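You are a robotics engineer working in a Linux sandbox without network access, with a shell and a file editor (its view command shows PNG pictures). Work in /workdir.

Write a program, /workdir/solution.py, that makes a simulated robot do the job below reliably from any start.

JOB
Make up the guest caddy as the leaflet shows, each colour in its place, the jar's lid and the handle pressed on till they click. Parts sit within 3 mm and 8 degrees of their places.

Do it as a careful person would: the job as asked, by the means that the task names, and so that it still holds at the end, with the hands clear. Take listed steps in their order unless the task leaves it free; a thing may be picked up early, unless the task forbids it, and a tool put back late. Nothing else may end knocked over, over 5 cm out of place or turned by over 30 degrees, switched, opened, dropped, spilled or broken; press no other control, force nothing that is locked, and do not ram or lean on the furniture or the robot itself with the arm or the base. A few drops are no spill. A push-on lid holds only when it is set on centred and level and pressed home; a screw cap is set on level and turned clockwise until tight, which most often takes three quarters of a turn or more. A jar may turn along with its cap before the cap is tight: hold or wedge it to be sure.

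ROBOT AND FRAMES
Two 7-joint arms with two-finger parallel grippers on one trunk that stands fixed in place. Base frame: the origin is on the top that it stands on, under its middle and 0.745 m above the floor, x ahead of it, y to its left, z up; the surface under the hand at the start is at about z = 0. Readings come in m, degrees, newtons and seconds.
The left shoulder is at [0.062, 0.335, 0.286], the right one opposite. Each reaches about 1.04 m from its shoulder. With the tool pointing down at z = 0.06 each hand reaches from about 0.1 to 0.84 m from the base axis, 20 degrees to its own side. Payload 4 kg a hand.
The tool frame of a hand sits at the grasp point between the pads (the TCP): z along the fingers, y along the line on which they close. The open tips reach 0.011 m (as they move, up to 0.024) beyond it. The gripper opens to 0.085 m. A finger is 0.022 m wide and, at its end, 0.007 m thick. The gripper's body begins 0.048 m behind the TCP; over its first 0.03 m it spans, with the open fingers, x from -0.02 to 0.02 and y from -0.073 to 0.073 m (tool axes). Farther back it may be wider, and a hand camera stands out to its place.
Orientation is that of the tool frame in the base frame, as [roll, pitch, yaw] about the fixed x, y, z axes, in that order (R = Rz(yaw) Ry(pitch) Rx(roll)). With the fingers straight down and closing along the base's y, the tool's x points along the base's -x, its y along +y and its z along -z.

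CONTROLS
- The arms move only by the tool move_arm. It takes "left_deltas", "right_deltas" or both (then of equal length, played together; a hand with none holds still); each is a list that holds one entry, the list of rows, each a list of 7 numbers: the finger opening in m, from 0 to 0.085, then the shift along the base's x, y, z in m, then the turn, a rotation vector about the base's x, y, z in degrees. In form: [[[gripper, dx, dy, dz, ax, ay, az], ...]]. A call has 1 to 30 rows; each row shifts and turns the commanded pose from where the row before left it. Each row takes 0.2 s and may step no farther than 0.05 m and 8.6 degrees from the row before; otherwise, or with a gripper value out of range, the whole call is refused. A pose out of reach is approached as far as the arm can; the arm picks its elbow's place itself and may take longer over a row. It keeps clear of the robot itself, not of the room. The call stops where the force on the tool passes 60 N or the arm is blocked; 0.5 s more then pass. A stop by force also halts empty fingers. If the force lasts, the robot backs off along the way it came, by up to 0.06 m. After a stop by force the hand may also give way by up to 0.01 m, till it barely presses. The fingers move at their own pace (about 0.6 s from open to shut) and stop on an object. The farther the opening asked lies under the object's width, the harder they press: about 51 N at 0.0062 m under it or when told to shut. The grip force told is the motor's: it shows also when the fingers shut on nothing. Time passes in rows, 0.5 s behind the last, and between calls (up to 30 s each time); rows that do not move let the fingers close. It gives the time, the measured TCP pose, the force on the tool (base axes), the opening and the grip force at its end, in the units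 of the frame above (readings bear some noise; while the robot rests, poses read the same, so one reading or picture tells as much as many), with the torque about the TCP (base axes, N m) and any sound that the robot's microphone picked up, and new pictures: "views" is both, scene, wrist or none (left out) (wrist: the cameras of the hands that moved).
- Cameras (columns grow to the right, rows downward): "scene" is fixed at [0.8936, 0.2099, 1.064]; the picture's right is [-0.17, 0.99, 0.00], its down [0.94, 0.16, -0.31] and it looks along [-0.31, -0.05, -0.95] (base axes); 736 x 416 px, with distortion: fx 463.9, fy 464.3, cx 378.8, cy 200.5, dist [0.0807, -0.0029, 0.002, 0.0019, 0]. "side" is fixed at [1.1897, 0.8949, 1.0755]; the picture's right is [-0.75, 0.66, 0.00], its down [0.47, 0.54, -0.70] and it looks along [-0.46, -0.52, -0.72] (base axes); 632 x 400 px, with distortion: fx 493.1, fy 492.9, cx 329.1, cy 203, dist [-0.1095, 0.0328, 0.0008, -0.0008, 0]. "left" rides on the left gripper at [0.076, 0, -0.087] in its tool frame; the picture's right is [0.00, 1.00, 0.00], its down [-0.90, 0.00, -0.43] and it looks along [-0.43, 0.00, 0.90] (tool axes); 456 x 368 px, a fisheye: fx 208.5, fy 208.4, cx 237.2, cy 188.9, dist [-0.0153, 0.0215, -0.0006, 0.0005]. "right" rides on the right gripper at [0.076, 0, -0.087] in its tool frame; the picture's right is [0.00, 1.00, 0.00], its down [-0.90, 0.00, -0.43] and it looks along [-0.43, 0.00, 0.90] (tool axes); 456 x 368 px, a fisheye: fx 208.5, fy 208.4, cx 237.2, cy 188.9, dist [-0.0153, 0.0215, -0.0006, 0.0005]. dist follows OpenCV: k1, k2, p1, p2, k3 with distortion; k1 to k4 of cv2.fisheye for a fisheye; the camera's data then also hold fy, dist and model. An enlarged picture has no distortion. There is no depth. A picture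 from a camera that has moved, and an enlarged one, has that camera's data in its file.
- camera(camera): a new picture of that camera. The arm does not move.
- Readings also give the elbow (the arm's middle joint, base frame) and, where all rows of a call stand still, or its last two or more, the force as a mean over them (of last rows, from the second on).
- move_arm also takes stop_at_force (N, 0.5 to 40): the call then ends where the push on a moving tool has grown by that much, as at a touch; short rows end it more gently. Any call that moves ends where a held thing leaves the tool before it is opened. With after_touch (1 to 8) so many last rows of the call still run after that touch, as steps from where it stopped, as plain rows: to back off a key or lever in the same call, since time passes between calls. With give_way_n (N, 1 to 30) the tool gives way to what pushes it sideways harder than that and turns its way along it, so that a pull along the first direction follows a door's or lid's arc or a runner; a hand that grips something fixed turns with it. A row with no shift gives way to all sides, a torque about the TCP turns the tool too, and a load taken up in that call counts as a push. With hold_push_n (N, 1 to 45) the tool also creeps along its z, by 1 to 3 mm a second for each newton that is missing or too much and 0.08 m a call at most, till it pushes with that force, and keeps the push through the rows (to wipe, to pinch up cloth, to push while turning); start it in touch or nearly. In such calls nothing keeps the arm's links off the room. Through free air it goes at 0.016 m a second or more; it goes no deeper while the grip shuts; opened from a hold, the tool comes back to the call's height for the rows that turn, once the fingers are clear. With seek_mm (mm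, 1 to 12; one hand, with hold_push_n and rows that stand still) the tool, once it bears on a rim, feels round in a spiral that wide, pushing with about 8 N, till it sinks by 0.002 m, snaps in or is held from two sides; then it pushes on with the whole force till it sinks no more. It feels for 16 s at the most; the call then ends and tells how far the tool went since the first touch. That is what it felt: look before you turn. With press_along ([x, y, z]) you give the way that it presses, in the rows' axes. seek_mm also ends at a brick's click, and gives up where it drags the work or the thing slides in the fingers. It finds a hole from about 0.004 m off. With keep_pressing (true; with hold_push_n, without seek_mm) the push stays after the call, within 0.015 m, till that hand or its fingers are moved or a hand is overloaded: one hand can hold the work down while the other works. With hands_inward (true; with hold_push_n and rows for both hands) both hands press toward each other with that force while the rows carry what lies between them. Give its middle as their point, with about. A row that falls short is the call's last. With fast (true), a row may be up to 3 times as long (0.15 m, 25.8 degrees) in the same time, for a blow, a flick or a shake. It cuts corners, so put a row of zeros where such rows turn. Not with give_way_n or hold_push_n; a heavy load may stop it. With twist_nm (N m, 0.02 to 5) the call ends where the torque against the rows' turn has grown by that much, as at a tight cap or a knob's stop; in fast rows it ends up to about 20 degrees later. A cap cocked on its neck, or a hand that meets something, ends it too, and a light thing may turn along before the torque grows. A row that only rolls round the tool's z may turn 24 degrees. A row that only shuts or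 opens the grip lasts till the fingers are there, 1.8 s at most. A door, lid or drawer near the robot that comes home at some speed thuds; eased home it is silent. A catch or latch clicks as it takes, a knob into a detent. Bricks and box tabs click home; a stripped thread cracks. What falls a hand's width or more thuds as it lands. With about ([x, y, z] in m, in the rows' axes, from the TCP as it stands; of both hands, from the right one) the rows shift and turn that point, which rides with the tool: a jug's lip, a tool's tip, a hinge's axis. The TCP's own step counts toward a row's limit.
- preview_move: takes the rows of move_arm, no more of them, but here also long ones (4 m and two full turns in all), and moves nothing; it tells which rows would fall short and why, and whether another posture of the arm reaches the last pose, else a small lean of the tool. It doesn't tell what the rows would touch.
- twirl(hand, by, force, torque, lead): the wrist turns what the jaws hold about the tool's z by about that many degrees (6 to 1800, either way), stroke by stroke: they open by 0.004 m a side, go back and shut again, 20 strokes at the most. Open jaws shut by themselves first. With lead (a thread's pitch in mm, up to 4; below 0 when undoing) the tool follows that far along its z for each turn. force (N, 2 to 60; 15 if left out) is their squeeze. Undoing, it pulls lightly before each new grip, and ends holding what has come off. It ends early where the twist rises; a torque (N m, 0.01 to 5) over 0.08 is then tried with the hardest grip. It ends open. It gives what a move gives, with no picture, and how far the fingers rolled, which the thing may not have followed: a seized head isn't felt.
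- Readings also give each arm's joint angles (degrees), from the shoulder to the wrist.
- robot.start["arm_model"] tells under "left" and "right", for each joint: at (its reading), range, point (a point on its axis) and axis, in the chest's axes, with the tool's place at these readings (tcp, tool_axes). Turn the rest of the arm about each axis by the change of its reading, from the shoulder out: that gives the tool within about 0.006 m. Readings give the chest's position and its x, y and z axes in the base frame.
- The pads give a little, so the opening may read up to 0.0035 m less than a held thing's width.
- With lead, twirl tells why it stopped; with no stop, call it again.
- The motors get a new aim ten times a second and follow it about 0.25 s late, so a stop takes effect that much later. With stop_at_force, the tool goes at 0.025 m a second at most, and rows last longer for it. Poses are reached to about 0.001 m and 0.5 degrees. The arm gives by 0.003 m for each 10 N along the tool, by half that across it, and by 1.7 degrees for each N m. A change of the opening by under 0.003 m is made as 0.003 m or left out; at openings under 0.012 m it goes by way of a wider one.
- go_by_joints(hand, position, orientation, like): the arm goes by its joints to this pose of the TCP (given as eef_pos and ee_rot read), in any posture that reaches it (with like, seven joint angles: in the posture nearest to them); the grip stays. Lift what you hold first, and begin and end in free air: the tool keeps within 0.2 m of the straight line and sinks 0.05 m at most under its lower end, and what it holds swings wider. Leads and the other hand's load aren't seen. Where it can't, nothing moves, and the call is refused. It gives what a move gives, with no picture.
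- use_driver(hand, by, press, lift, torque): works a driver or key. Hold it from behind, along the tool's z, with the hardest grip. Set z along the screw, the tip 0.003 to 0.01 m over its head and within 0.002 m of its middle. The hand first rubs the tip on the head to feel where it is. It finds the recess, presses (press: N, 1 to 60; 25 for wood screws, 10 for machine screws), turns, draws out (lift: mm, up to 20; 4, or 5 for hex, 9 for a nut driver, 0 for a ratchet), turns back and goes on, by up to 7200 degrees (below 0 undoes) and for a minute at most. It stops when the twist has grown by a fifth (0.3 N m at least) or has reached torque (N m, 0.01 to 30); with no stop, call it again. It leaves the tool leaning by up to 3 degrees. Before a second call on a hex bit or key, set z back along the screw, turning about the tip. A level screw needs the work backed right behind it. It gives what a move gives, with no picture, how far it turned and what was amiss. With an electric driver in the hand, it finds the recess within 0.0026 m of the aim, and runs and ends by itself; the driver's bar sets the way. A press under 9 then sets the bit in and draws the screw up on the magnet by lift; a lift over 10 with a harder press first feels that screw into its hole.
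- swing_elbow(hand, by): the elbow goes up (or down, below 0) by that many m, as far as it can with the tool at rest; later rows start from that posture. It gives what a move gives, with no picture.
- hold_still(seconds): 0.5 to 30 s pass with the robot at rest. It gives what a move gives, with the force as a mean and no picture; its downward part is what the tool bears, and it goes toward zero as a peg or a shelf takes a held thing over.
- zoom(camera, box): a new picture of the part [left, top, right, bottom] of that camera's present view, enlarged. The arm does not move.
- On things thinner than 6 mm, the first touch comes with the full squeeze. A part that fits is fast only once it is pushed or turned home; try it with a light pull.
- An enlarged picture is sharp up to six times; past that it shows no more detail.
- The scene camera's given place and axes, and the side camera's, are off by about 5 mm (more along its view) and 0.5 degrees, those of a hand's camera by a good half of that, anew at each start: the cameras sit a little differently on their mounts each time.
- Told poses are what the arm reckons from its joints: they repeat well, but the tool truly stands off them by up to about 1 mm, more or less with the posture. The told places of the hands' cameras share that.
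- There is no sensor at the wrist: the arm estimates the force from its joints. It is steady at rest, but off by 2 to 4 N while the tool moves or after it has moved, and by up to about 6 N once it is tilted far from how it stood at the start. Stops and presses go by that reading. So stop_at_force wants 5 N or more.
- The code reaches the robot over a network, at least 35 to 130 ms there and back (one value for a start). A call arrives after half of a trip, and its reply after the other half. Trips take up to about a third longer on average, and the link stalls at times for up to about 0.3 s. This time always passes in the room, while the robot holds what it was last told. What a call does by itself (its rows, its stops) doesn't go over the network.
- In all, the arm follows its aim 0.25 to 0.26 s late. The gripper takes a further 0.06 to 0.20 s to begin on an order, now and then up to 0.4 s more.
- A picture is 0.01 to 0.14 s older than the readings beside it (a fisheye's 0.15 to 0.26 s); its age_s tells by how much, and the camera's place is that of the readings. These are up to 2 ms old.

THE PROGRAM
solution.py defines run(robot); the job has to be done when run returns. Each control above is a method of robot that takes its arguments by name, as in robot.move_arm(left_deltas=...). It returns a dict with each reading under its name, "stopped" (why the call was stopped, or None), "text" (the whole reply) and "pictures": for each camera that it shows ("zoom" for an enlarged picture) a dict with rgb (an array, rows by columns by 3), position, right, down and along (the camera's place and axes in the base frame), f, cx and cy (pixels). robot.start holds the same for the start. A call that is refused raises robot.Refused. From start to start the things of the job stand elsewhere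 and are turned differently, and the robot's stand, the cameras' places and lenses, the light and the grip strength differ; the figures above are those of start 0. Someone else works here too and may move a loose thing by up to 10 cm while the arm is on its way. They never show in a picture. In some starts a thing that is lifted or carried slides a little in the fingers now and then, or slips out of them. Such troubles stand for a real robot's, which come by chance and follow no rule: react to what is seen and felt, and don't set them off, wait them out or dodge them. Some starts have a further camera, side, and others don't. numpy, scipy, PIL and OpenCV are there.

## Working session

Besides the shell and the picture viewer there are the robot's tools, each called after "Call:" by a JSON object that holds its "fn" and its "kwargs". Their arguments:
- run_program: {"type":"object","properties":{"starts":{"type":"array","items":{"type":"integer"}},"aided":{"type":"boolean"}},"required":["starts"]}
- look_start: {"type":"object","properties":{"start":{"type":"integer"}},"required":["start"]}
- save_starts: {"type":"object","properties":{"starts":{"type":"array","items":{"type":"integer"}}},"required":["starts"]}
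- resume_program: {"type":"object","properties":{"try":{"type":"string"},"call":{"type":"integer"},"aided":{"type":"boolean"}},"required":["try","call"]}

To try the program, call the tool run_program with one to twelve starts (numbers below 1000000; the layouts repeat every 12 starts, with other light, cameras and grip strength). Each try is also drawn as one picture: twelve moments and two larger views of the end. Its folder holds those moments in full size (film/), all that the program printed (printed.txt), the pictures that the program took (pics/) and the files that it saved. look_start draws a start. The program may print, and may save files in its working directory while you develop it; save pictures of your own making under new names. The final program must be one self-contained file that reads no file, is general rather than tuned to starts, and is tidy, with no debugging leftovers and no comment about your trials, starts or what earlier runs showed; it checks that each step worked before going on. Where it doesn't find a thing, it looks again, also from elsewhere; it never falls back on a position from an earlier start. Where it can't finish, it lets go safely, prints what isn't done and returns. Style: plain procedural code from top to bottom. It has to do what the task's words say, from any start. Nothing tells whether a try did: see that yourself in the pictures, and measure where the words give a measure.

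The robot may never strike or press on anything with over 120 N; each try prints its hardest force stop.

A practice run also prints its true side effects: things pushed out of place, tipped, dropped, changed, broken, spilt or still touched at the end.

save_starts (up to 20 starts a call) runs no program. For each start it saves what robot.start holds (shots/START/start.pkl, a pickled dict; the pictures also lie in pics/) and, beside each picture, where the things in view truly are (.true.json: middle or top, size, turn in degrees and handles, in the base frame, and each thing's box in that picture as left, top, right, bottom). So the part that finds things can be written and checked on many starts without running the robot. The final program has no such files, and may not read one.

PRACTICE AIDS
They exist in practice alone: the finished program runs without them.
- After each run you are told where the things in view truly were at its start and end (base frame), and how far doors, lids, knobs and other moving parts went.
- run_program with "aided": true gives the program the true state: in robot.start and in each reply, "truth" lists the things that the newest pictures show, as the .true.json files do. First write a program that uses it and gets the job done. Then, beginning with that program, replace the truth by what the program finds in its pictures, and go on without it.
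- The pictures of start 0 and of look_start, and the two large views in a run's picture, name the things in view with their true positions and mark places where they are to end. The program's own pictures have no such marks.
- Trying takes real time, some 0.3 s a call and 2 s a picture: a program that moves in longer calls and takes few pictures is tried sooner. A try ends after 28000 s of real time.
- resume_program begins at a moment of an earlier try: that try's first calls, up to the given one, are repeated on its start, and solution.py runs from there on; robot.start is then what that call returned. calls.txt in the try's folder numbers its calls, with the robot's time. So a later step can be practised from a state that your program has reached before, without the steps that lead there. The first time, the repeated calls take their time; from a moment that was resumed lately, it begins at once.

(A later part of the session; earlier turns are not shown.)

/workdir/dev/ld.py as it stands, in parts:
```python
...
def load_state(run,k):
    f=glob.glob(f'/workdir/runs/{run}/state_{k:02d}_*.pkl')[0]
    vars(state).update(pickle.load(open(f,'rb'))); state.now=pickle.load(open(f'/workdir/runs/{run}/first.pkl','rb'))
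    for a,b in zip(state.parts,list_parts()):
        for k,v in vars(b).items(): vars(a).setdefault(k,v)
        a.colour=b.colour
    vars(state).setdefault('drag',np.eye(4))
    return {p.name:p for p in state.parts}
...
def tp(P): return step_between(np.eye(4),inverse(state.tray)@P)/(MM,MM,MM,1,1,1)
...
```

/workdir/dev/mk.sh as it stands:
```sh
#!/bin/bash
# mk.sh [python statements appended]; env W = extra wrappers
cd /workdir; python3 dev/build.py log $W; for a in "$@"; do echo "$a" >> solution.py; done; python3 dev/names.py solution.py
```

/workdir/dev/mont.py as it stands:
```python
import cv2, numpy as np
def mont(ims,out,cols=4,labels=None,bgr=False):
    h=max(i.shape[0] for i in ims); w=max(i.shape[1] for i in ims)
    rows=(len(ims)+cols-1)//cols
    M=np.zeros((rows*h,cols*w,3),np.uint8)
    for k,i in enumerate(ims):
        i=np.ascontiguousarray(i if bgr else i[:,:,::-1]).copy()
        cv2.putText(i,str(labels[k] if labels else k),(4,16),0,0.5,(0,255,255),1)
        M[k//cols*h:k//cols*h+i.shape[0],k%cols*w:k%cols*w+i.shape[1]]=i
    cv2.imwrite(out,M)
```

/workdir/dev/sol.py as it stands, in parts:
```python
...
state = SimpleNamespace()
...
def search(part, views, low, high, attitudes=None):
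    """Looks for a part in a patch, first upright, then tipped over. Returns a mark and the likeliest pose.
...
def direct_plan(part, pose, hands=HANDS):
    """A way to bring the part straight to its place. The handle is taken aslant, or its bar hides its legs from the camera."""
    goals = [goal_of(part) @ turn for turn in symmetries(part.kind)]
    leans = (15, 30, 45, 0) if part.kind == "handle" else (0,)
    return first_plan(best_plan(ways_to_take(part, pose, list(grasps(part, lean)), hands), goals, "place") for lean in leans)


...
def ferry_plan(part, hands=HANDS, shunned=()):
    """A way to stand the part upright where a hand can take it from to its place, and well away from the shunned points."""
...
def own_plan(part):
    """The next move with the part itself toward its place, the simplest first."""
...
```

```bash
cd /workdir; cat dev/t23.py; cat dev/ld.py; sed -n '1,/STEP jar t/p' runs/041_start1039/log.txt | grep "DROP\|doubted\|find_again\|LOST\|found\|FAILED\|TRUE" | cut -c1-150; ls runs/041_start1039/*.pkl | grep -v round | xargs -n1 basename | tr '\n' ' '
```

```text
from t18 import *
for a in sys.argv[1:]:
    part=load_failed(a); out=[]
    for n,f in (('own',own_plan),('clear',lambda p:clearing_plan(p,own_plan)),('salv',salvage_plan),('clear2',lambda p:clearing_plan(p,salvage_plan))):
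        if n=='clear2' and any('->' in o for o in out): continue
        t=time.time(); plan=f(part)
        out.append(f'{n} {round(time.time()-t)}s'+(f' -> {plan.part.name} {plan.purpose} {plan.hand} w{plan.width/MM:.0f} m{plan.merit:.1f} g{(plan.grasp[:3,3]/MM).round()} to {tp(plan.goal)[:2].round() if plan.purpose!="offer" else ""}' if plan else ''))
        if n=='own' and plan: break
    print(a,part.name,'tilt',round(tilt_of(part.pose)),'|',' | '.join(out),flush=True)
from sol import *
import sol,pickle,glob,sys,json,dbg,time
np.set_printoptions(precision=2,suppress=True,linewidth=200)
sol.note=lambda *a:print(*a)
def load_state(run,k):
    f=glob.glob(f'/workdir/runs/{run}/state_{k:02d}_*.pkl')[0]
    vars(state).update(pickle.load(open(f,'rb'))); state.now=pickle.load(open(f'/workdir/runs/{run}/first.pkl','rb'))
    for a,b in zip(state.parts,list_parts()):
        for k,v in vars(b).items(): vars(a).setdefault(k,v)
        a.colour=b.colour
    vars(state).setdefault('drag',np.eye(4))
    return {p.name:p for p in state.parts}
def load_view(run,name,camera,width=0.085):
    pic=json.load(open(f'/workdir/runs/{run}/pics/{name}.json')); pic['rgb']=cv2.imread(f'/workdir/runs/{run}/pics/{name}.png')[:,:,::-1].copy()
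    v=make_view(camera,pic)
    v.hands=[(gripper_shape(width),v.told@inverse(state.seat[camera]),camera)] if camera in HANDS else []
    return v
def tp(P): return step_between(np.eye(4),inverse(state.tray)@P)/(MM,MM,MM,1,1,1)
def load_round(run,k,tag='round'):
    st,name,V,rest=pickle.load(open(f'/workdir/runs/{run}/{tag}_{k}.pkl','rb'))
    vars(state).update(st); state.now=pickle.load(open(f'/workdir/runs/{run}/first.pkl','rb')); views=[]; vars(state).setdefault('drag',np.eye(4))
    for a,b in zip(state.parts,list_parts()):
        for k,v in vars(b).items(): vars(a).setdefault(k,v)
        a.colour=b.colour
    for v in V:
        v=SimpleNamespace(**v); v.lens['rgb']=cv2.imdecode(v.lens['rgb'],1); v.soft=cv2.GaussianBlur(16*np.sqrt(np.asarray(v.lens['rgb'],np.float32)+8),(0,0),.8); views.append(v)
    return next(p for p in state.parts if p.name==name),views,rest
def pt(six): return state.tray@stepped(np.eye(4),np.array(six)*(MM,MM,MM,1,1,1))
[56] found handle 0.9205 [-122.62   -0.02   -0.24]
[57] found long divider 0.9794 [122.74   0.11  -0.6 ]
[58] found left short divider 0.9662 [  59.57 -255.06   -0.57]
[59] found right short divider 0.9819 [ 59.66 255.3   -0.48]
[60] found left bottle block 0.8848 [-108.14 -204.85    0.13]
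[61] found right bottle block 0.9211 [-108.16  205.18    0.14]
[62] found toothbrush block 0.9148 [  56.72 -381.24   -0.39]
[63] found soap dish 0.9945 [ -23.37 -214.89    0.31]
[64] found green bottle 0.943 [ -25.72 -395.62   -0.97]
[65] found yellow bottle 0.9921 [  9.38 370.15  -0.71]
[66] found blue bottle 0.9341 [ -66.87 -329.58   -0.91]
[67] found pink bottle 0.9465 [ -20.74 -305.39   -0.54]
[68] found teal toothbrush 0.8902 [-119.35  343.47    0.04]
[69] found red toothbrush 0.838 [-69.57 391.57  -0.21]
[70] found jar 0.9862 [-23.62 275.7   -0.15]
[71] found soap 0.9432 [ 114.97 -293.19   -0.21]
[72] found jar's lid 0.8701 [111.01 188.2   -0.07]
[73] found orange carton 0.9852 [-29.13 192.27   0.16]
[74] found white carton 1.025 [125.91 317.42  -0.  ]
[569] DROP red toothbrush
[570] LOST red toothbrush [-36.47  39.09 121.21   0.21  -0.18   0.24]
[590] find_again red toothbrush 0.9183 [-184.07  -29.53   -7.74  -20.72   63.85    8.22]
[590]    TRUE red toothbrush [-128.66   -7.56   15.25] tilt 67 ('tilt', 67, 'miss', array([ 0.1,  0.5, -0.7]))
[605] DROP handle
[605] LOST handle [-123.31    0.34   41.4     0.26   -0.01   -0.17]
[626] find_again handle 0.8965 [-123.81    0.85    0.3     4.37    0.05  179.56]
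[716] find_again red toothbrush 0.9264 [ -52.96 -234.98    5.06  -26.84   83.68   27.53]
[716]    TRUE red toothbrush [   1.11 -197.06    6.27] tilt 87 ('tilt', 87, 'miss', array([-1.7, -1.3, -0.5]))
failed_13.pkl failed_14.pkl failed_16.pkl first.pkl state_00_call74.pkl state_01_call120.pkl state_02_call168.pkl state_03_call215.pkl state_04_call246.pkl state_05_call303.pkl state_06_call363.pkl state_07_call393.pkl state_08_call425.pkl state_09_call456.pkl state_10_call487.pkl state_11_call520.pkl state_12_call548.pkl state_13_call772.pkl state_14_call1320.pkl state_16_call1890.pkl state_17_call2608.pkl state_18_call2759.pkl 
```

```bash
cd /workdir; wc -l src/*.py; cat src/40_plan.py
```

```text
   298 src/10_shapes.py
   194 src/20_vision.py
   422 src/25_find.py
   333 src/30_motion.py
   429 src/40_plan.py
   203 src/45_look.py
   380 src/50_job.py
  2259 total


# ---------------------------------------------------------------- choosing a grasp

# Headings of the jaws in a part's frame: closing along its x, along its y, or any way.
ALONG_X, ALONG_Y, ANY_WAY = (90, 270), (0, 180), range(0, 360, 15)

# Ways to take a part from its top, the better first: the headings of the jaws, the width between
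# them, and where the finger tips' middle lies: y and z (mm).
GRIPS = {
    "long divider": [(ALONG_X, 6, y, 13) for y in (0, -15, 15, -52, 52)],
    "short divider": [(ALONG_X, 6, s * y, z) for y, z in ((19, 13), (28, 13), (45, 20)) for s in (-1, 1)],
    "bottle block": [(*across, 0, z) for z in (22, 32, 35.5) for across in ((ALONG_X, 58), (ALONG_Y, 82))],
    "brush block": [(across, 58, 0, z) for z in (22, 32, 35.5) for across in (ALONG_X, ALONG_Y)],
    "dish": [(*across, 0, z) for z in (22, 32, 35.5) for across in ((ALONG_Y, 82), (ALONG_X, 58))],
    "bottle": [(ANY_WAY, 27, 0, 37), (ANY_WAY, 27, 0, 47), (ANY_WAY, 22, 0, 68)],
    "brush": [(ALONG_Y, 9.2, 0, 106)],
    "jar": [(ANY_WAY, 56, 0, z) for z in (32, 45.5)],
    "lid": [(ANY_WAY, 55, 0, 2.5)],
    "soap": [(*across, 0, z) for across in ((ALONG_X, 40), (ALONG_Y, 62)) for z in (7.5, 9.5)],
    "carton": [(ALONG_X, 55, 0, 50), (ALONG_X, 55, 0, 57), (ALONG_Y, 40, 0, 55)],
    "handle": [(ALONG_X, 18, 0, z) for z in (109, 115)],
}
BAR = 126

# Heights over a part's underside at which the finger tips are clear of what stands round its place (mm).
# A part that is held lower is let go there, well inside its place, and slides the last bit.
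WALLS = {"bottle block": [35.5], "brush block": [35.5], "dish": [35.5], "jar": [35.5, 45.5], "bottle": [46]}


def first_plan(plans):
    return next(filter(None, plans), None)


def symmetries(kind):
    return [frame(yaw=yaw) for yaw in range(0, 360, 15 if kind in ROUND else 360 if kind == "brush" else 180)]


def grasps(part, lean):
    """The tool's poses in the part's frame, leaning by that much to either side, each with its width and rank.

    The tool leans about the jaws' line, but about the bar on the handle.
    """
    for rank, (headings, width, y, z) in enumerate(GRIPS[part.kind]):
        z = max(z, (z if part.kind == "bottle" and width < 27 else 2.3) + 11 * np.sin(lean * DEG))
        pivot, axis = (BAR, 0) if part.kind == "handle" else (z, 1)
        for heading, side in product(headings, {lean, -lean}):
            tool = frame(0, y * MM, pivot * MM, heading) @ turned(1, 180) @ turned(axis, side)
            yield backed(tool, tip_of(width * MM) - (pivot - z) * MM), width * MM, rank


def side_grasps(part):
    """Like grasps, but from the side, for a slim part that lies: across a shaft or on a divider's edges."""
    if part.kind == "brush":
        upward = np.degrees(np.arctan2(part.pose[2, 1], part.pose[2, 0]))
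        spots = [(frame(0, 0, z * MM, upward + spin), rank + abs(spin) / 30) for rank, z in enumerate((45, 25, 62))
                 for spin in (0, -15, 15, -30, 30)]
        width, rolls, depths = 0.01, (0, 180), (0.009, 0.0037)
    elif part.kind == "handle":
        spots = [(frame(0, y * MM, 0.125, yaw), abs(y) / 80) for y in (-75, 75, -100, 100) for yaw in (0, 180)]
        width, rolls, depths = 0.008, (90, 270), (0.009, 0.005)
    else:
        end = bounds(SHAPES[part.kind])[1][1]
        spots = [(frame(yaw=yaw) @ frame(0, s * share * end, 0.017), rank) for rank, share in enumerate((0.8, 0.67, 0.55))
                 for s in (-1, 1) for yaw in (0, 180)]
        width, rolls, depths = 0.034, (90, 270), (0.009, 0.0018)
    for (spot_, rank), roll, depth in product(spots, rolls, depths):
        for lean in (0, -25, 25) if part.kind == "brush" else (0,):
            tips = spot_ @ turned(1, lean - 90) @ frame(yaw=roll)
            yield backed(tips, tip_of(width) - depth), width, rank / 2 + abs(lean) / 25 + (depth < 0.009) / 2


def upper_faces(part):
    """Frames in a compact part's middle with z upward out of one of its faces and y along a span that fits the jaws.

    Each comes with the part's half sizes along its axes.
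    """
    middle, half = bounds(SHAPES[part.kind])
    round_ = part.kind in ROUND
    upward = np.degrees(np.arctan2(part.pose[2, 1], part.pose[2, 0]))
    spins = (0,) if not round_ else (upward,) if 45 < tilt_of(part.pose) < 135 else (0, 30, 60)
    for spin, turn in product(spins, Rotation.create_group("O")):
        face, sizes = frame(*middle, spin) @ twist(np.r_[0, 0, 0, turn.as_rotvec()]), np.abs(turn.inv().apply(half))
        if (part.pose @ face)[2, 2] > 0.65 and sizes[1] < 0.0415 and not (round_ and abs(face[2, 1]) > 0.5):
            yield face, sizes


def face_grasps(face, sizes, lean):
    """Like grasps, but from that face, and no deeper than the pads are long."""
    width, (sin, cos) = np.ceil(2 * sizes[1] / MM - 0.05) * MM, np.abs(turned(2, lean)[1, :2])
    depth = min(sizes[0] * sin + sizes[2] * cos, sizes[2] / cos + 0.015)
    return [(backed(face @ turned(1, 180 + lean), tip_of(width) - min(beyond, 0.036 - depth)), width, rank / 2)
            for rank, beyond in enumerate((0.008, 0.002, -0.005))]


def skin(shape):
    """Points all over the surface of a model's solid pieces."""
    found = []
    for piece in filter(extent, shape):
        middle, half = extent(piece)
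        points = np.random.default_rng(0).uniform(-1, 1, (1200, 3))
        size = np.abs(points).max(1)
        if piece[0] in ("rod", "drum"):
            size = np.maximum(size, np.linalg.norm(np.delete(points, piece[4], 1), axis=1))
        found.append(middle + half * points / size[:, None])
    return np.vstack(found)


def rough_grasps(part, lean):
    """Like grasps, but any by which the jaws would meet the part from opposite sides, however it lies."""
    points = carry(part.pose, skin(SHAPES[part.kind]))
    anchors = [carry(part.pose, middle + share * half * (half == half.max()))
               for middle, half in filter(None, map(extent, SHAPES[part.kind])) for share in (0, -0.7, 0.7)]
    for anchor, yaw, axis, side in product(anchors, range(0, 180, 15), (0, 1) if lean else (0,), {lean, -lean}):
        tips = frame(*anchor, yaw) @ turned(1, 180) @ turned(axis, side)
        x, y, z = carry(inverse(tips), points).T
        for depth in (0.009, 0.003, -0.006, -0.015):
            between = (np.abs(x) < 0.011) & (np.abs(y) < 0.06) & (z < depth)
            if between.sum() < 10:
                break
            low, high = y[between].min(), y[between].max()
            first, second = (np.c_[x, z][between & (np.abs(y - end) < MM)].mean(0) for end in (low, high))
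            skew = np.linalg.norm(first - second) / (high - low)
            bite = min(min(0.011 - abs(aside), depth - ahead) for aside, ahead in (first, second))
            tool = tips @ frame(0, (low + high) / 2, depth - tip_of(min(high - low, OPEN)))
            if high - low < 0.075 and skew < 0.7 and bite > 1.5 * MM and clearance(tool, high - low, high - low + 6 * MM, points) > MM:
                rank = 8 * skew + 0.012 / bite + lean / 30 + (high - low + np.linalg.norm(anchor - middle_of(part))) / 0.04
                yield from ((inverse(part.pose) @ tool @ frame(yaw=roll), high - low, rank) for roll in (0, 180))


def clearance(tool, width, opening, points):
    """The least gap between the points and the room that the hand sweeps on its way to that pose.

    A gap ahead of the hand counts fourfold, as the way in is watched by force.
    """
    tool = tool @ frame(z=tip_of(width) - tip_of(opening))
    local = tool[:3, :3].T @ (points - tool[:3, 3]).T
    x, y, z = local[:, (np.abs(local[0]) < 0.11) & (np.abs(local[1]) < 0.09) & (local[2] < tip_of(opening) + 3 * MM)]
    least = 0.01
    for _, middle, half in gripper_shape(opening):
        aside = np.maximum(np.abs(x - middle[0]) - half[0], np.abs(y - middle[1]) - half[1])
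        least = np.maximum(aside, 4 * (z - middle[2] - half[2])).min(initial=least)
        low = carry(tool, middle)[2] - np.abs(tool[2, :3]) @ half
        if low < 0.03:
            least = min(least, 4 * (low - ground_under(carry(tool, middle))))
    return least


def ease(hand, tool, width, opening, points):
    """How well the hand can work at a pose: above 0 if it can, and higher with room and reach to spare."""
    wound = abs(wrist_turn(hand, tool) + 180)
    if tool[2, 2] > -0.6 or wound > 160 or not (reaches(hand, tool) and reaches(hand, raised(tool, 0.06))):
        return -1.0
    gap = min(clearance(tool, width, opening, points) / MM, (leaflet_gap(hand, tool) - 0.055) / MM / 4)
    if gap < 0.3:
        return -1.0
    return 3 + min(gap, 5) - max(0, stretch(hand, tool) - 0.6) * 10 - max(0, wound - 110) / 60 - wound / 1000


def release_opening(width):
    return float(np.clip(width + 5 * MM, 0.013, OPEN))


def failures(part, hand, tool):
    """How often that hand has failed with the part at about that pose."""
    return sum(hand == other and np.linalg.norm((tool - pose)[:3, 3]) < 0.008 and abs(tool[:3, 1] @ pose[:3, 1]) > 0.94
               and tool[:3, 2] @ pose[:3, 2] > 0.98 for other, pose in part.failed)


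def ways_to_take(part, pose, choices, hands):
    """Those of the grasps with which one of the hands can take the part at that pose, but for those that failed twice."""
    points, ways = obstacles(part), []
    for hand, (grasp, width, rank) in product(hands, choices):
        failed = failures(part, hand, pose @ grasp)
        for opening in sorted({min(OPEN, width + 13 * MM), min(OPEN, width + 6 * MM)}, reverse=True):
            taking = ease(hand, pose @ grasp, width, opening, points)
            if taking > 0 and failed < 2:
                ways.append(SimpleNamespace(part=part, pose=pose, hand=hand, grasp=grasp, width=width, opening=opening,
                                            rank=rank + 1.5 * failed, taking=taking + 150 * (opening - width)))
    return ways


def best_plan(ways, goals, purpose):
    """The best pair of a way to take a part and a goal to put it at, or None."""
    points, best, known = ways and obstacles(ways[0].part, True), None, {}
    for way in ways:
        tips = carry(way.grasp, (0, 0, tip_of(way.width)))[2]
        for goal, wall in product(goals, WALLS.get(way.part.kind, [0]) if purpose == "place" else [0]):
            slide = max(0, wall * MM - tips)
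            tool = raised(goal @ way.grasp, slide)
            key = (way.hand, way.width, *np.rint(tool[:3].ravel() * 5000).astype(int))
            if key not in known:
                known[key] = ease(way.hand, tool, way.width, release_opening(way.width), points)
                known[key] /= 1 + failures(way.part, way.hand, tool)
            merit = min(way.taking, known[key] + 2) + 0.3 * (way.taking + known[key]) - way.rank - 30 * slide
            merit += (way.hand == state.working) / 2 - np.linalg.norm(turn_between(way.pose, goal)) / 150
            if known[key] > 0 and (not best or merit > best.merit):
                best = SimpleNamespace(**vars(way), goal=goal, slide=slide, merit=merit, purpose=purpose)
    return best


def goal_of(part):
    """Where a part is to be, given where the thing that takes it is."""
    if not part.host:
        return state.tray @ part.place
    return (part.host.pose if part.host.done else goal_of(part.host)) @ part.place


def direct_plan(part, pose, hands=HANDS):
    """A way to bring the part straight to its place. The handle is taken aslant, or its bar hides its legs from the camera."""
    goals = [goal_of(part) @ turn for turn in symmetries(part.kind)]
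    leans = (15, 30, 45, 0) if part.kind == "handle" else (0,)
    return first_plan(best_plan(ways_to_take(part, pose, list(grasps(part, lean)), hands), goals, "place") for lean in leans)


def free_spots(part, attitude=np.eye(4)):
    """Poses for the part on the mat with room round them, the best first and well apart."""
    near, rest = cKDTree(obstacles(part, True)[:, :2]), lying(part.kind, attitude)
    x, y = np.meshgrid(np.arange(-0.11, 0.13, 0.02), np.arange(-0.38, 0.39, 0.02))
    footprint = top_points(SHAPES[part.kind], rest, 7 * MM)
    spots = []
    for yaw in (0,) if part.kind in ROUND and tilt_of(attitude) < 45 else (0, 90, 45, 135):
        points = np.c_[x.ravel(), y.ravel(), 0 * x.ravel()][:, None] + carry(frame(yaw=yaw), footprint)
        on_mat = (np.abs(points[..., :2] - (0.005, 0)) < (0.143, 0.404)).all(2)
        in_tray = (np.abs(points[..., :2]) < (0.08, 0.14)).all(2)
        room = near.query(carry(state.tray, points)[..., :2])[0].min(1) * (on_mat & ~in_tray).all(1)
        spots += [(min(r, 0.04) - 0.03 * np.hypot(a, b) - 0.2 * max(0, a - 0.06), a, b, yaw) for r, a, b in zip(room, x.flat, y.flat) if r > 0.01]
    chosen = []
    for _, a, b, yaw in sorted(spots, reverse=True):
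        if all(np.hypot(a - other[0], b - other[1]) > 0.035 or yaw != other[3] for other in chosen):
            chosen.append((a, b, 0, yaw))
    return [state.tray @ frame(*spot_) @ rest for spot_ in chosen]


def rests(part):
    """Poses in which the part can be left standing: in its own stand, or free on the mat if it stands by itself."""
    stand = [] if part.stand is None else [part.stand]
    return stand if part.kind in ("brush", "handle") else stand + free_spots(part)


def rest_plan(ways, rest):
    kind = "bottle" if ways[0].part.kind == "brush" else ways[0].part.kind
    return best_plan(ways, [rest @ turn for turn in symmetries(kind)], "rest")


def ferry_plan(part, hands=HANDS, shunned=()):
    """A way to stand the part upright where a hand can take it from to its place, and well away from the shunned points."""
    for lean in (0, 15, 30, 45)[part.kind == "handle":]:
        ways = sorted(ways_to_take(part, part.pose, list(grasps(part, lean)), hands), key=lambda way: way.rank - way.taking)
        places = [rest for rest in (rests(part) if ways else [])
                  if (np.linalg.norm((rest - part.pose)[:3, 3]) > 0.01 or tilt_of(part.pose) > 10)
                  and all(np.linalg.norm(rest[:2, 3] - point[:2]) > 0.13 for point in shunned)
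                  and any(stretch(way.hand, raised(rest, 0.1) @ turned(1, 180)) < 0.85 for way in ways)]
        for rest in places[:60]:
            plan = rest_plan(ways[:40], rest)
            if plan and plan.merit > 5 and direct_plan(part, plan.goal):
                return plan
    return None


def offering_way(hand, part, grasp, inward):
    """The poses by which a hand turns from pointing down till it holds the part upright out to the other, or None.

    It ends pointing that many degrees inward from straight ahead.
    """
    side = np.sign(SHOULDER[hand][1])
    tool = frame(yaw=-side * inward - np.degrees(np.arctan2(grasp[1, 2], grasp[0, 2]))) @ grasp
    tool[:3, 3] = 0.42, -0.12 * side, max(0.29, 0.37 - sum(bounds(SHAPES[part.kind]))[2] + grasp[2, 3])
    down = Rotation.align_vectors([-UP], [tool[:3, 2]])[0].as_rotvec(degrees=True)
    poses = [stepped(tool, share * np.r_[0, 0.15 * side, 0, down]) for share in np.linspace(1, 0, 10)]
    return poses if all(reaches(hand, pose) and leaflet_gap(hand, pose) > 0.075 for pose in poses) else None


def taking_over_plan(part):
    """How the working hand can take the part from the other one. A divider is set down, to be taken afresh."""
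    taker = [state.working]
    return "divider" in part.kind and ferry_plan(part, taker) or direct_plan(part, part.pose, taker)


def supposing(parts, working, planner, **changes):
    """What the planner would come up with after those changes to the parts, with that hand at work."""
    before, worked = [vars(part).copy() for part in parts], state.working
    for part in parts:
        vars(part).update(changes)
    state.working = working
    plan = planner()
    for part, values in zip(parts, before):
        vars(part).update(values)
    state.working = worked
    return plan


def side_ways(part):
    """The ways to take a slim part that lies, the better first."""
    ways = ways_to_take(part, part.pose, list(side_grasps(part)), HANDS)
    return sorted(ways, key=lambda way: way.rank - way.taking + 3 * (way.hand == placing_hand(part)))


def offer_plan(part):
    """A way to take a slim part that lies, so that the other hand can then take it from its top."""
    for way, inward in product(side_ways(part)[:8], (90, 110, 70)):
        poses, in_hand = offering_way(way.hand, part, way.grasp, inward), inverse(way.grasp)
        if poses and supposing([part], other_hand(way.hand), lambda: taking_over_plan(part), hand=way.hand, width=way.width,
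                               in_hand=in_hand, pose=poses[-1] @ in_hand):
            return SimpleNamespace(**vars(way), merit=way.taking, purpose="offer", inward=inward)
    return None


def either_way(part, rest):
    """A resting pose, and the same turned end for end."""
    middle = frame(*carry(rest, bounds(SHAPES[part.kind])[0]))
    return [middle @ frame(yaw=yaw) @ inverse(middle) @ rest for yaw in (0, 180)]


def turning_moves(part):
    """The ways to take a tipped compact part by an upper face, each with the attitude in which to leave it.

    A part need only be rolled well past its balance and drops the rest of the way, so a pose comes
    with each: that in which it is let go, in the frame in which it will rest. The better moves come first.
    """
    moves = []
    for (face, sizes), lean in product(upper_faces(part), (0, 25, -25, 45, -45)):
        ways = ways_to_take(part, part.pose, face_grasps(face, sizes, lean), HANDS)
        for roll in (0, 52, -52, 70, -70, 90, -90):
            side = np.sign(roll)
            if ways and abs(lean + roll) < 53 and not 0 < abs(roll) < np.degrees(np.arctan2(sizes[0], sizes[2])) + 14:
                attitude, edge = turned(1, 90 * side) @ inverse(face), face @ frame(side * sizes[0], 0, -sizes[2])
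                upright = abs(attitude[2, 2]) if "block" in part.kind else attitude[2, 2]
                merit = max(way.taking - way.rank for way in ways) - (abs(lean) + abs(lean + roll)) / 40 + 20 * upright
                moves.append((merit, ways, upright > 0.9, attitude, edge @ turned(1, roll - 90 * side) @ inverse(edge)))
    return [move[1:] for move in sorted(moves, key=lambda move: -move[0])]


def turning_plan(part):
    """A way to roll a tipped compact part upright, or to move it so that it can then be stood upright.

    Failing that, any such move to a pose that it has not had yet.
    """
    fallback = None
    for ways, upright, attitude, release in turning_moves(part)[:24]:
        places = [rest for spot_ in free_spots(part, attitude)[:16] for rest in either_way(part, spot_)]
        places = [rest for rest in places if all(np.abs(rest - pose).max() > 0.03 for pose in part.visited)]
        for group in [places] if upright else [[rest] for rest in places]:
            plan = best_plan(ways, [rest @ release for rest in group], "rest")
            if plan and plan.merit > 5:
                fallback = fallback or plan
                if upright or supposing([part], plan.hand, lambda: ferry_plan(part), pose=group[0]):
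                    return plan
    return fallback


def placing_hand(part):
    return min(HANDS, key=lambda hand: np.linalg.norm(goal_of(part)[:3, 3] - SHOULDER[hand]))


def flat_attitude(part):
    """The attitude nearest to its present one in which a tipped part lies still."""
    up, half = part.pose[2, :3], bounds(SHAPES[part.kind])[1]
    if part.kind == "brush" or part.kind in ROUND and abs(up[2]) < 0.7 * (part.kind != "lid"):
        up = up * (1, 1, 0)
    else:
        up = up * (np.arange(3) == np.abs(up / (half ** 2 if part.kind in STANDS else 1)).argmax())
    along = np.eye(3)[np.argmax(half * (up == 0))]
    return twist(np.r_[0, 0, 0, Rotation.align_vectors([UP, (0, 1, 0)], [up, along], [np.inf, 1])[0].as_rotvec()])


def laying_plan(part, ways, purpose="rest"):
    """A way to lay the part on free mat: a slim one where the hand that is not to place it can take it up for the other."""
    giver, fallback = other_hand(placing_hand(part)), None
    for way in sorted(ways, key=lambda way: way.rank - way.taking)[:3]:
        for attitude in (flat_attitude(part), turned(1, 180) @ inverse(way.grasp)):
            spots = sorted(free_spots(part, attitude), key=lambda spot_: stretch(giver, frame(*spot_[:2, 3]) @ turned(1, 180)) > 0.66)
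            for plan in filter(None, (best_plan([way], either_way(part, spot_), purpose) for spot_ in spots[:12])):
                if part.kind not in STANDS or supposing([part], giver, lambda: offer_plan(part), pose=plan.goal):
                    return plan
                fallback = fallback or plan
    return fallback


def overhung(part):
    """Whether the handle would be in the way of lifting the part."""
    handle = state.parts[-1]
    if handle is part or handle.pose is None:
        return False
    own, over = top_points(SHAPES[part.kind], part.pose), top_points(SHAPES["handle"], handle.pose)
    return cKDTree(own[:, :2]).query(over[over[:, 2] > own[:, 2].max() + 0.01, :2])[0].min(initial=1) < 0.004


def own_plan(part):
    """The next move with the part itself toward its place, the simplest first."""
    if overhung(part):
        return None
    plan = direct_plan(part, part.pose) or ferry_plan(part)
    if part.kind in STANDS:
        return plan or offer_plan(part) or laying_plan(part, side_ways(part))
    return plan or turning_plan(part)


def salvage_plan(part):
    """A way to get a part that lies awkwardly onto free mat, by any grasp. A carton would not bear that."""
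    if overhung(part) or part.kind == "carton":
        return None
    choices = [choice for lean in (0, 20, 40) for choice in rough_grasps(part, lean)]
    return laying_plan(part, ways_to_take(part, part.pose, choices, HANDS), "salvage")


def clearing_plan(part, planner):
    """A way to stand elsewhere one of the neighbours that keep the planner from a plan for the part.

    The handle stands nowhere but on its stands or loosely in its sockets.
    """
    def works_without(absent):
        return supposing(absent, state.working, lambda: planner(part), pose=None)

    points = middle_of(part), goal_of(part)[:3, 3]
    loose = [other for other in state.parts if other is not part and other.pose is not None and not other.done]
    gaps = [cKDTree(top_points(SHAPES[other.kind], other.pose)[:, :2]).query(np.array(points)[:, :2])[0].min() for other in loose]
    blocking = [loose[k] for k in np.argsort(gaps)[4::-1] if gaps[k] < 0.2]
    if not blocking or not works_without(blocking):
        return None
    for other in blocking.copy():
        rest = [kept for kept in blocking if kept is not other]
        blocking = rest if rest and works_without(rest) else blocking
    return first_plan(ferry_plan(other) or direct_plan(other, other.pose) if other.kind == "handle" else ferry_plan(other, HANDS, points)
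                      for other in blocking)


def next_plan(part):
    return own_plan(part) or clearing_plan(part, own_plan) or salvage_plan(part) or clearing_plan(part, salvage_plan)
```

```bash
cd /workdir/dev; cat t18.py | head -20; cat > t30.py <<'EOF'
from ld import *
P=load_state('041_start1039',13)
for p in state.parts: print(p.name,p.done,p.sure,p.pose is not None and tp(p.pose), p.stand is not None and tp(p.stand))
j=P['jar']; print('direct',direct_plan(j,j.pose)); 
pl=ferry_plan(j); print('ferry', pl and tp(pl.goal))
pl=own_plan(j); print(pl.purpose,tp(pl.goal))
EOF
cd ..; dev/mk.sh; cd dev; python3 t30.py; sed -n '/STEP red/,/STEP jar t/p' ../runs/041_start1039/log.txt | grep "plan\|put\|PLACE" | cut -c1-140
```

```text
from ld import *
from mont import mont
def load_failed(a):
    run,k=a.split(':'); k=int(k)
    load_state(run,0); vars(state).update(pickle.load(open(f'/workdir/runs/{run}/failed_{k:02d}.pkl','rb')))
    for p,b in zip(state.parts,list_parts()):
        for n,v in vars(b).items(): vars(p).setdefault(n,v)
        p.colour=b.colour; p.failed=[]
    return state.parts[k]
LUT=cv2.applyColorMap(np.arange(256,dtype=np.uint8)[:,None],cv2.COLORMAP_JET)[:,0,::-1].tolist()
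def topmap(part,extra=()):
    im=np.full((520,520,3),255,np.uint8); c=carry(inverse(state.tray),middle_of(part))
    def put(P,col=None):
        P=carry(inverse(state.tray),P); P=P[np.argsort(P[:,2])]
        for x,y,z in P: cv2.circle(im,(int(260+(y-c[1])*1500),int(260+(x-c[0])*1500)),2,col or LUT[int(min(max(z/.14*255,0),255))],-1)
    put(obstacles(part)); put(carry(part.pose,outline(SHAPES[part.kind],np.array([1,1,9.]),.002)[0]),(0,0,0))
    for P in extra: put(P,(255,0,255))
    return im
if __name__=='__main__':
    ims=[]
long divider True True [-0.55  0.24  6.26  0.03 -0.11 -0.05] [123.18  -0.25   0.58   0.03  -0.11   0.02]
left short divider True True [  1.11 -33.01   6.17  -0.07  -0.11  89.8 ] [  59.29 -254.4     0.34    0.03   -0.11   -0.03]
right short divider True True [-1.46 32.93  6.6  -0.07 -0.11 89.73] [ 61.13 255.07   0.57   0.03  -0.11  -0.17]
left bottle block True True [-33.7  -79.29   5.76   0.06  -0.04  -0.79] False
right bottle block True True [-32.33  78.1    6.71   0.01  -0.02   0.09] False
toothbrush block True True [-34.26   0.05   5.97   0.02  -0.03  -0.19] False
soap dish True True [ 34.3  -78.97   6.07   0.03  -0.11  -0.15] False
green bottle True True [ -34.19 -100.07    6.04    0.03   -0.11   -0.66] False
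yellow bottle True True [-33.97 -56.48   5.78   0.03  -0.11  -0.79] False
blue bottle True True [-32.99  58.3    6.99   0.03  -0.11  -0.28] False
pink bottle True True [-32.6   99.25   6.72   0.03  -0.11   0.09] False
teal toothbrush True True [-32.51 -14.76   5.99   0.03  -0.11   0.25] [-118.47  344.6     0.25    0.03   -0.11   -2.52]
red toothbrush True True [-33.52  15.78   5.97   0.03  -0.11  -0.15] [-68.36 392.47   0.37   0.03  -0.11   0.02]
jar False True [-23.32 276.26   0.26   0.03  -0.01  -0.09] False
soap False True [ 114.4  -292.83    0.22    0.04   -0.37  163.08] False
jar's lid False True [111.18 188.56   0.57   0.03  -0.14  -0.09] False
orange carton False True [-28.95 192.85   0.52   0.18  -0.27  39.85] False
white carton False True [126.28 317.76   0.73  -0.1   -0.25 156.39] False
handle False True [  0.45   0.37  12.23  -0.02  -0.65 179.87] [-122.75    0.67    0.09    0.03   -0.11   -0.2 ]
direct None
ferry None
rest [-89.88 240.03  -0.2    0.17  -0.18 -60.  ]
[548] plan red toothbrush place left 0.0092 0.0222 15.7879
[590] plan handle place left 0.018 0.031 12.1734
[626] plan handle place left 0.018 0.031 12.1562
[649] put handle short 4.2516 slide 0.0 off [ 0.28 -0.93  4.25  0.31 -0.09 -0.06] [1.5, 0.1, 0.8]
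[653] plan red toothbrush offer right 0.01 0.023 9.3614
[680] plan over ('place', np.float64(11.934453139792135), array([ 0.  , -0.  ,  0.13]))
[684] plan over None
[684] plan over None
[684] plan over None
[716] plan red toothbrush offer right 0.01 0.023 9.9494
[741] plan over ('place', np.float64(14.292730927824689), array([ 0.  , -0.  ,  0.13]))
[768] put red toothbrush short 0.3353 slide 0.0 off [-0.02  0.06  0.34  0.2  -0.    0.02] [-0.9, 1.2, 3.2]
[772] PLACE red toothbrush True [0.69 0.73 0.44] in tray [-33.52  15.78   6.42]
```

```bash
cd /workdir; sed -n '/^def still_held/,$p' src/50_job.py | grep -v "^ *note(\|^ *dump("
```

```text
def still_held(part):
    """Whether the hand still has the part; if not, it is taken to lie somewhere under the hand."""
    if part.hand and not feels(part.hand, part):
        part.pose, part.hand, part.sure = tool_pose(part.hand) @ part.in_hand, None, False
    return part.hand is not None


def let_go(part, slide=0.0):
    """Opens the jaws, draws the hand off the part and measures where that has come to stand."""
    hand, tool = part.hand, tool_pose(part.hand)
    part.pose, part.hand = raised(tool @ part.in_hand, -slide), None
    set_opening(hand, release_opening(part.width))
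    draw(hand, -(overhang(part, tool, part.width) + slide + 0.03) * tool[:3, 2])
    pause(hand)
    look_after(part, (1.2, 1.2, 1.2, 1, 1, 1), (4, 4, 8, 3, 3, 4))


def put(plan):
    """Brings the held part over the plan's goal, lines it up by sight and lowers it. It stays in the hand if that fails."""
    hand, part, goal, final = plan.hand, plan.part, plan.goal, plan.purpose == "place"
    turn = inverse(goal_of(part)) @ goal
    entry = ENTRY[part.kind] * MM if final else 0.03 if part.stand is not None else 0.008
    travel(hand, raised(goal @ inverse(part.in_hand), entry + 0.022))
    for attempt in range(3):
        pause(hand)
        if not still_held(part) or measure_in_hand(part) > 14:
            return
        if final:
            measure_hosts(part)
            goal = (np.eye(4) if attempt else centring(part)) @ goal_of(part) @ turn
        tool = goal @ inverse(part.in_hand)
        slide = plan.slide and max(0, (goal @ plan.grasp - tool)[2, 3] + plan.slide)
        beyond = BEYOND.get(part.kind, max(0, 1.8 - slide / MM)) * MM - slide
        if not settle(hand, raised(tool, entry + 0.008), 0.25 if entry > 0.01 or final else 0.8):
            part.failed.append((hand, tool))
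            return
        creep(hand, -UP * (tool_pose(hand)[2, 3] - tool[2, 3] + beyond), 7 if final else 5)
        short = tool_pose(hand)[2, 3] - tool[2, 3] - slide
        if final and "divider" in part.kind and 0.8 * MM < short < 16.3 * MM:
            creep(hand, -UP * (short + 5 * MM), 16)
            short = np.clip(tool_pose(hand)[2, 3] - tool[2, 3], -MM, 0)
        if not still_held(part):
            return
        if -6 * MM < short < (9 if part.kind in CLICKS or attempt or not final else 5) * MM:
            return let_go(part, slide)
        draw(hand, UP * (entry + 0.015 - slide - short))


def put_aside(part):
    """Gets the held part out of the hand: upright on a rest if it can, else as it hangs, down onto free mat."""
    hand = part.hand
    for _ in range(2):
        way = SimpleNamespace(part=part, pose=tool_pose(hand) @ part.in_hand, hand=hand, grasp=inverse(part.in_hand),
                              width=part.width, rank=0, taking=10)
        plan = first_plan(rest_plan([way], rest) for rest in rests(part))
        if plan:
            put(plan)
        if not part.hand:
            return
    tools = [pointing_down(*spot_[:2, 3], 0.16, bearing(hand, spot_[:3, 3]) - 180) for spot_ in free_spots(part)]
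    tools = [tool for tool in tools if reaches(hand, tool)]
    if tools:
        travel(hand, tools[0])
    creep(hand, -UP * min(0.3, tool_pose(hand)[2, 3] - MAT_Z - tip_of(part.width) - 2 * MM), 5)
    let_go(part)


def hand_over(part, inward):
    """Holds the part out upright for the other hand, which takes it from above. Returns that hand's plan, or None."""
    giver, taker = part.hand, other_hand(part.hand)
    pause(giver)
    measure_in_hand(part)
    way = offering_way(giver, part, inverse(part.in_hand), inward)
    if not way:
        return None
    travel(giver, way[0])
    follow(giver, way[1:])
    pause(giver)
    if still_held(part):
        measure_in_hand(part)
        part.pose = tool_pose(giver) @ part.in_hand
    for _ in range(4):
        if not still_held(part):
            break
        use(taker)
        plan = taking_over_plan(part)
        if plan and grip(plan):
            set_opening(giver, width_of(giver) + 0.02)
            draw(giver, -0.05 * way[-1][:3, 2])
            backs = np.linspace((0, 0.1, 0), (0, 0.2, 0.06), len(way)) * (1, np.sign(SHOULDER[giver][1]), 1)
            follow(giver, [frame(*back) @ pose for back, pose in zip(backs, way[::-1])])
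            state.working = giver
            use(taker)
            return plan
        part.in_hand = inverse(tool_pose(giver)) @ part.pose
    if state.working == taker:
        travel(taker, parking_pose(taker))
    state.working = giver
    follow(giver, way[::-1])
    return None


def carry_out(plan):
    """Takes the plan's part and puts it where the plan says. The hand is empty afterward."""
    part = plan.part
    if not grip(plan):
        return
    state.clicks = 0
    part.visited.append(part.pose)
    draw(plan.hand, 0.04 * UP)
    if still_held(part) and plan.purpose == "offer":
        plan = hand_over(part, plan.inward)
    if still_held(part) and plan:
        put(plan)
    if still_held(part):
        put_aside(part)


def press_home(part):
    """Presses on the part's middle with shut fingers, harder and harder, till it clicks or bottoms out.

    The arm yields outward as it pushes, so each step takes that back, and it leaves the way it came.
    Returns how far above its place the part was felt to stand at the end.
    """
    hand = state.working
    height = sum(bounds(SHAPES[part.kind]))[2]
    top = carry(part.pose, (0, 0, height))
    tool = pointing_down(*top[:2], top[2] + tip_of(0), yaw_of(tool_pose(hand)))
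    state.opening[hand] = 0
    follow(hand, [raised(tool, 0.03)])
    pause(hand)
    settle(hand, raised(tool, 0.008), 0.5)
    idle = np.array(state.now[hand + "_force"])
    creep(hand, -0.012 * UP, 5)
    outward = np.array([np.cos(bearing(hand, top) * DEG), np.sin(bearing(hand, top) * DEG)])
    steps = []
    while len(steps) < 22:
        force = state.now[hand + "_force"] - idle
        if force[2] > (30 if part.kind not in CLICKS else 8 if state.clicks else 52):
            break
        back = top[:2] - tool_pose(hand)[:2, 3] + 0.15 * MM * force[:2] - 0.8 * MM * outward
        steps.append(np.r_[np.clip(back, -2.5 * MM, 2.5 * MM), -2.2 * MM, 0, 0, 0])
        if send(hand, [steps[-1], np.zeros(6)]):
            break
    proud = carry(tool_pose(hand), (0, 0, tip_of(0)))[2] - height - goal_of(part)[2, 3]
    send(hand, [-step for step in steps[::-1]] + [np.r_[0.005 * UP, 0, 0, 0]] * 5)
    set_opening(hand, OPEN)
    return proud


def seat(part, attempt):
    """Presses home a part that sits at its place and needs it. Returns whether the part is now as it should be."""
    if part.kind in CLICKS or "divider" in part.kind:
        if not in_place(part, 8 if part.kind in CLICKS else 16, 3.2):
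            return False
        proud = press_home(part)
        if state.clicks if part.kind in CLICKS else proud < 2 * MM:
            return True
        look_after(part, (3, 3, 4, 2, 2, 1), (3, 3, 16, 4, 4, 1))
        return False
    if part.kind == "soap":
        return in_place(part, 5, 3.5) and off_centre(part) < 1.4 + 0.2 * attempt and in_place(part, 5, 3)
    return in_place(part, 5)


def do_step(part):
    """Puts one part in its place; where it takes that, by way of a rest or after clearing a neighbour."""
    for attempt in range(TRIES):
        for other in state.parts:
            if not other.sure or other is part and part.pose is None:
                find_again(other)
        if part.pose is None:
            raise Stuck(f"the {part.name} was not found")
        if not seat(part, attempt):
            if not part.sure:
                continue
            plan = next_plan(part)
            if not plan and part.failed:
                part.failed, part.sure = [], False
                continue
            if not plan:
                raise Stuck(f"there is no way to take the {part.name}")
            carry_out(plan)
            continue
        goal = goal_of(part)
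        askew = 0 if part.kind in ROUND else (yaw_of(part.pose) - yaw_of(goal) + 90) % 180 - 90
        part.pose = frame(*part.pose[:2, 3], goal[2, 3], yaw_of(goal) + askew)
        part.done = part.sure = True
        return
    raise Stuck(f"the {part.name} does not go into its place")


# ---------------------------------------------------------------- the job

def list_parts():
    """The parts in the leaflet's order, each with its place in the tray or in the part that takes it."""
    parts = {}
    for name, kind, colour, host, x, y, z, yaw in (
            ("long divider", "long divider", "pine", None, 0, 0, FLOOR, 0),
            ("left short divider", "short divider", "pine", None, 0, -33, FLOOR, 90),
            ("right short divider", "short divider", "pine", None, 0, 33, FLOOR, 90),
            ("left bottle block", "bottle block", "brown", None, -33.5, -78.5, FLOOR, 0),
            ("right bottle block", "bottle block", "brown", None, -33.5, 78.5, FLOOR, 0),
            ("toothbrush block", "brush block", "slate", None, -33.5, 0, FLOOR, 0),
            ("soap dish", "dish", "white", None, 33.5, -78.5, FLOOR, 0),
            ("green bottle", "bottle", "green", "left bottle block", 0, -20.55, 0, 0),
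            ("yellow bottle", "bottle", "yellow", "left bottle block", 0, 20.55, 0, 0),
            ("blue bottle", "bottle", "blue", "right bottle block", 0, -20.55, 0, 0),
            ("pink bottle", "bottle", "pink", "right bottle block", 0, 20.55, 0, 0),
            ("teal toothbrush", "brush", "teal", "toothbrush block", 0, -15, 0, 0),
            ("red toothbrush", "brush", "red", "toothbrush block", 0, 15, 0, 0),
            ("jar", "jar", "mint", None, 33.5, 0, FLOOR, 0),
            ("soap", "soap", "lavender", "soap dish", 0, 0, 38, 0),
            ("jar's lid", "lid", "bamboo", "jar", 0, 0, 52.3, 0),
            ("orange carton", "carton", "orange", None, 33.5, 57.8, FLOOR, 0),
            ("white carton", "carton", "white", None, 33.5, 99.2, FLOOR, 0),
            ("handle", "handle", "bamboo", None, 0, 0, 8, 0)):
        parts[name] = SimpleNamespace(name=name, kind=kind, colour=colour, host=parts.get(host), pose=None, stand=None,
                                      hand=None, sure=True, done=False, failed=[], visited=[],
                                      place=frame(x * MM, y * MM, z * MM, yaw))
    return list(parts.values())


def begin(robot):
    state.robot, state.now, state.working, state.clicks = robot, dict(robot.start), None, 0
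    state.opening = {hand: OPEN for hand in HANDS}
    state.mount = {camera: np.eye(4) for camera in robot.start["pictures"]}
    state.seat = {hand: inverse(tool_pose(hand)) @ told_pose(robot.start["pictures"][hand]) for hand in HANDS}
    state.mat_tints, state.least_height, state.drag = {}, 0.16, np.eye(4)
    state.parts = list_parts()


def survey():
    """Parks the hands, finds the tray, trues the cameras on it and finds the parts."""
    for hand in HANDS:
        unwind(hand)
    state.tray = spot_tray(look("scene"))[0]
    seen = see_tray("scene")[0]
    state.tray = frame(*seen[:2, 3], MAT_Z, yaw_of(seen))
    for hand in HANDS[::-1]:
        use(hand)
        if not any(true_hand_camera(hand) for _ in range(3)):
            raise Stuck("the tray was not found")
    use(None)
    if not any(true_fixed_camera("scene") for _ in range(3)):
        raise Stuck("the scene camera does not show the tray")
    views = far_views(*TABLE)
    for part in state.parts[-1:] + state.parts[:-1]:
        mark, pose = search(part, views, *TABLE)
        part.pose = pose if mark > SEEN else None
    for part in state.parts:
        if part.pose is None:
            find_again(part)
    for kind in ("short divider", "bottle block"):
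        first, second = [part for part in state.parts if part.kind == kind]
        if first.pose is not None and second.pose is not None and (inverse(state.tray) @ (first.pose - second.pose))[1, 3] > 0:
            first.pose, second.pose = second.pose, first.pose
    for part in state.parts:
        if part.kind in STANDS and part.pose is not None and tilt_of(part.pose) < 10:
            part.stand = frame(*part.pose[:2, 3], MAT_Z, yaw_of(part.pose))
    state.least_height = MAT_Z + 0.02


def look_over():
    """Looks again at the parts that a knock could have shifted in their places, and marks those to be done again."""
    for part in state.parts:
        if part.done and part.kind in ("brush", "soap", "carton"):
            if not look_closely(part, (2, 2, 2, 2, 2, 3), (6, 6, 6, 8, 8, 20)):
                find_again(part)
            part.done = in_place(part, 5, 3.2)


def run(robot):
    begin(robot)
    try:
        survey()
        for part in state.parts[:-1]:
            do_step(part)
        use(placing_hand(state.parts[-1]))
        view_from_above(state.tray[:3, 3], 0.15, -180, 0.03)
        look_over()
        for part in state.parts:
            if not part.done:
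                do_step(part)
    except (Stuck, robot.Refused) as trouble:
        print("Stopped:", trouble)
        print("Not done:", ", ".join(part.name for part in state.parts if not part.done))
    for part in filter(None, map(load_of, HANDS)):
        with suppress(Stuck, robot.Refused):
            use(part.hand)
            put_aside(part)
    with suppress(Stuck, robot.Refused):
        use(None)
```

```bash
cd /workdir; python3 - <<'EOF'
import glob,re,collections
c=collections.Counter(); g=collections.Counter(); n=0
for f in sorted(glob.glob('runs/0[1-3]*_start*/log.txt')):
    s=int(f.split('start')[1].split('/')[0])
    t=open(f).read()
    if s>=1000 or 'DROP' in t or f.startswith('runs/039'): continue
    n+=1; cur=None
    L=t.split('\n')
    for i,l in enumerate(L):
        m=re.search(r'\] plan (.*) (place|rest|offer|salvage) ',l)
        if m: cur=m.group(1); g[cur.split()[-1]]+=1
        if 'left the tool' in l and 'crack' not in l:
            lost=next((x for x in L[i:i+4] if 'LOST' in x),'')
            fa=next((x for x in L[i:i+400] if '] find_again' in x),'')
            c[cur and cur.split()[-1]]+=1
            if int(f[5:8])>=25: print(f[5:16],re.sub(r'\s+',' ',lost[lost.find('LOST')+5:])[:70],'->',re.sub(r'\s+',' ',fa[fa.rfind('['):]))
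print(n,{k:(c[k],g[k]) for k in g})
EOF
```

```text
025_start15 left bottle block [ -91.93 -178.8 161.54 0.21 0.1 0.05] -> [-103.48 -204.74 -0.15 0.26 -0.06 -0.38]
025_start15 left bottle block [-103.07 -204.43 38.91 0.28 -0.1 -0.25] -> [-104.36 -204.92 -0.76 0.14 0.14 -1.23]
025_start18 long divider [122.42 -0.44 27.62 0.08 0.02 -0.06] -> [122.7 -0.56 -0.86 0.4 -0.29 -0.04]
025_start20 teal toothbrush [-78.71 175.82 100.41 -0.07 -0.07 0.26] -> [-92.53 196.33 6. 76.32 57.73 54.45]
025_start20 teal toothbrush [ -40.26 -233.68 23.4 44.44 100.87 95.11] -> [ -36.38 -237.39 5.37 22.47 97.27 91.21]
026_start16 left bottle block [ -99.45 -189.77 159.83 -0.22 0.21 0.12] -> [-106.85 -204.52 -0.02 -0.25 0.07 0.39]
026_start16 soap dish [ 33.56 -78.8 61.65 0.03 -0.09 0.02] -> [713] find_again soap dish 0.2865 False
026_start18 handle [-123.21 1.49 25.28 -0.02 0.13 -0.49] -> [-130.26 0.51 -0.03 -0.03 0.2 0.19]
026_start24 right bottle block [-33.4 79.84 62.14 0.26 0.19 0.09] -> [-186.73 105.99 23.35 -132.31 8.27 113.19]
027_start28 jar [ 14.08 183.93 61.26 0.11 -0.22 0.23] -> [ 6.11 246.87 -1.11 -0.02 0.1 -0. ]
028_start31 right bottle block [ 109.7 -198.79 48.01 -0.02 -0.14 -0.04] -> [ 103.94 -147.35 34.48 -121.65 4.31 -120.26]
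032_start32 soap [ 31.93 -81.36 90.58 -1.63 3.62 1.43] -> [ 30.67 -79.61 45.13 0.11 -0.1 0.37]
036_start38 toothbrush block [ -89.98 -219.71 30.56 -0.27 0.13 -90.24] -> [ -93.82 -230.41 0.81 0.99 1.13 100.27]
036_start38 blue bottle [ -29.18 -272.79 112.94 -0.12 -0.1 -0.05] -> [ -34.13 -307.49 0.63 -0.15 -0.11 0. ]
036_start44 right short divider [ 59.29 254.41 41.1 -0.23 -0.46 -0.03] -> [ 59.35 258.12 -0. -0.14 0.36 0.09]
036_start45 left short divider [ 37.83 -181.38 74.42 -0.22 -0.36 28.3 ] -> [ 50.35 -218.08 3.68 9.14 -88.26 8.73]
036_start45 left short divider [-72.07 -67.85 323.66 0.09 0.21 -90.16] -> [ 45.7 -222.4 4.19 125.26 5.58 -124.67]
036_start45 left short divider [ 60.12 -254.9 41.09 -0.12 -0. 0.2 ] -> [ 59.88 -259.54 0.76 -0.51 -0.4 -0.18]
036_start45 pink bottle [ 66.01 -357.06 40.87 -0.26 -0.01 0.08] -> [ 66.4 -356.51 0.37 -0.05 0.06 -0. ]
036_start46 long divider [122.54 0.07 40.51 0.03 0.6 0.08] -> [121.64 0.12 0.03 -0. 0.6 0.02]
038_start54 jar [ 0.48 141.46 119.56 0.26 -0.2 -0.21] -> [-18.88 178.19 28.22 -23.33 109.07 104.74]
038_start55 right bottle block [ 110.98 -199.02 53.09 0.47 -0.04 -179.68] -> [ 88.99 -160.44 17.18 24.25 3.31 14.26]
038_start55 toothbrush block [ -90.1 -238.7 37.59 -0.13 0.38 89.74] -> [ -91.06 -236.85 0.13 0.57 0.52 89.84]
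038_start59 right bottle block [-108.38 205.57 39.86 0.01 0.07 0.22] -> [-109.9 205.46 -0.75 0.03 -0.02 0.72]
84 {'divider': (6, 182), 'block': (9, 153), 'dish': (1, 55), 'bottle': (2, 212), 'toothbrush': (3, 119), 'jar': (2, 48), 'soap': (1, 74), 'lid': (0, 54), 'carton': (0, 82), 'handle': (1, 40)}
```

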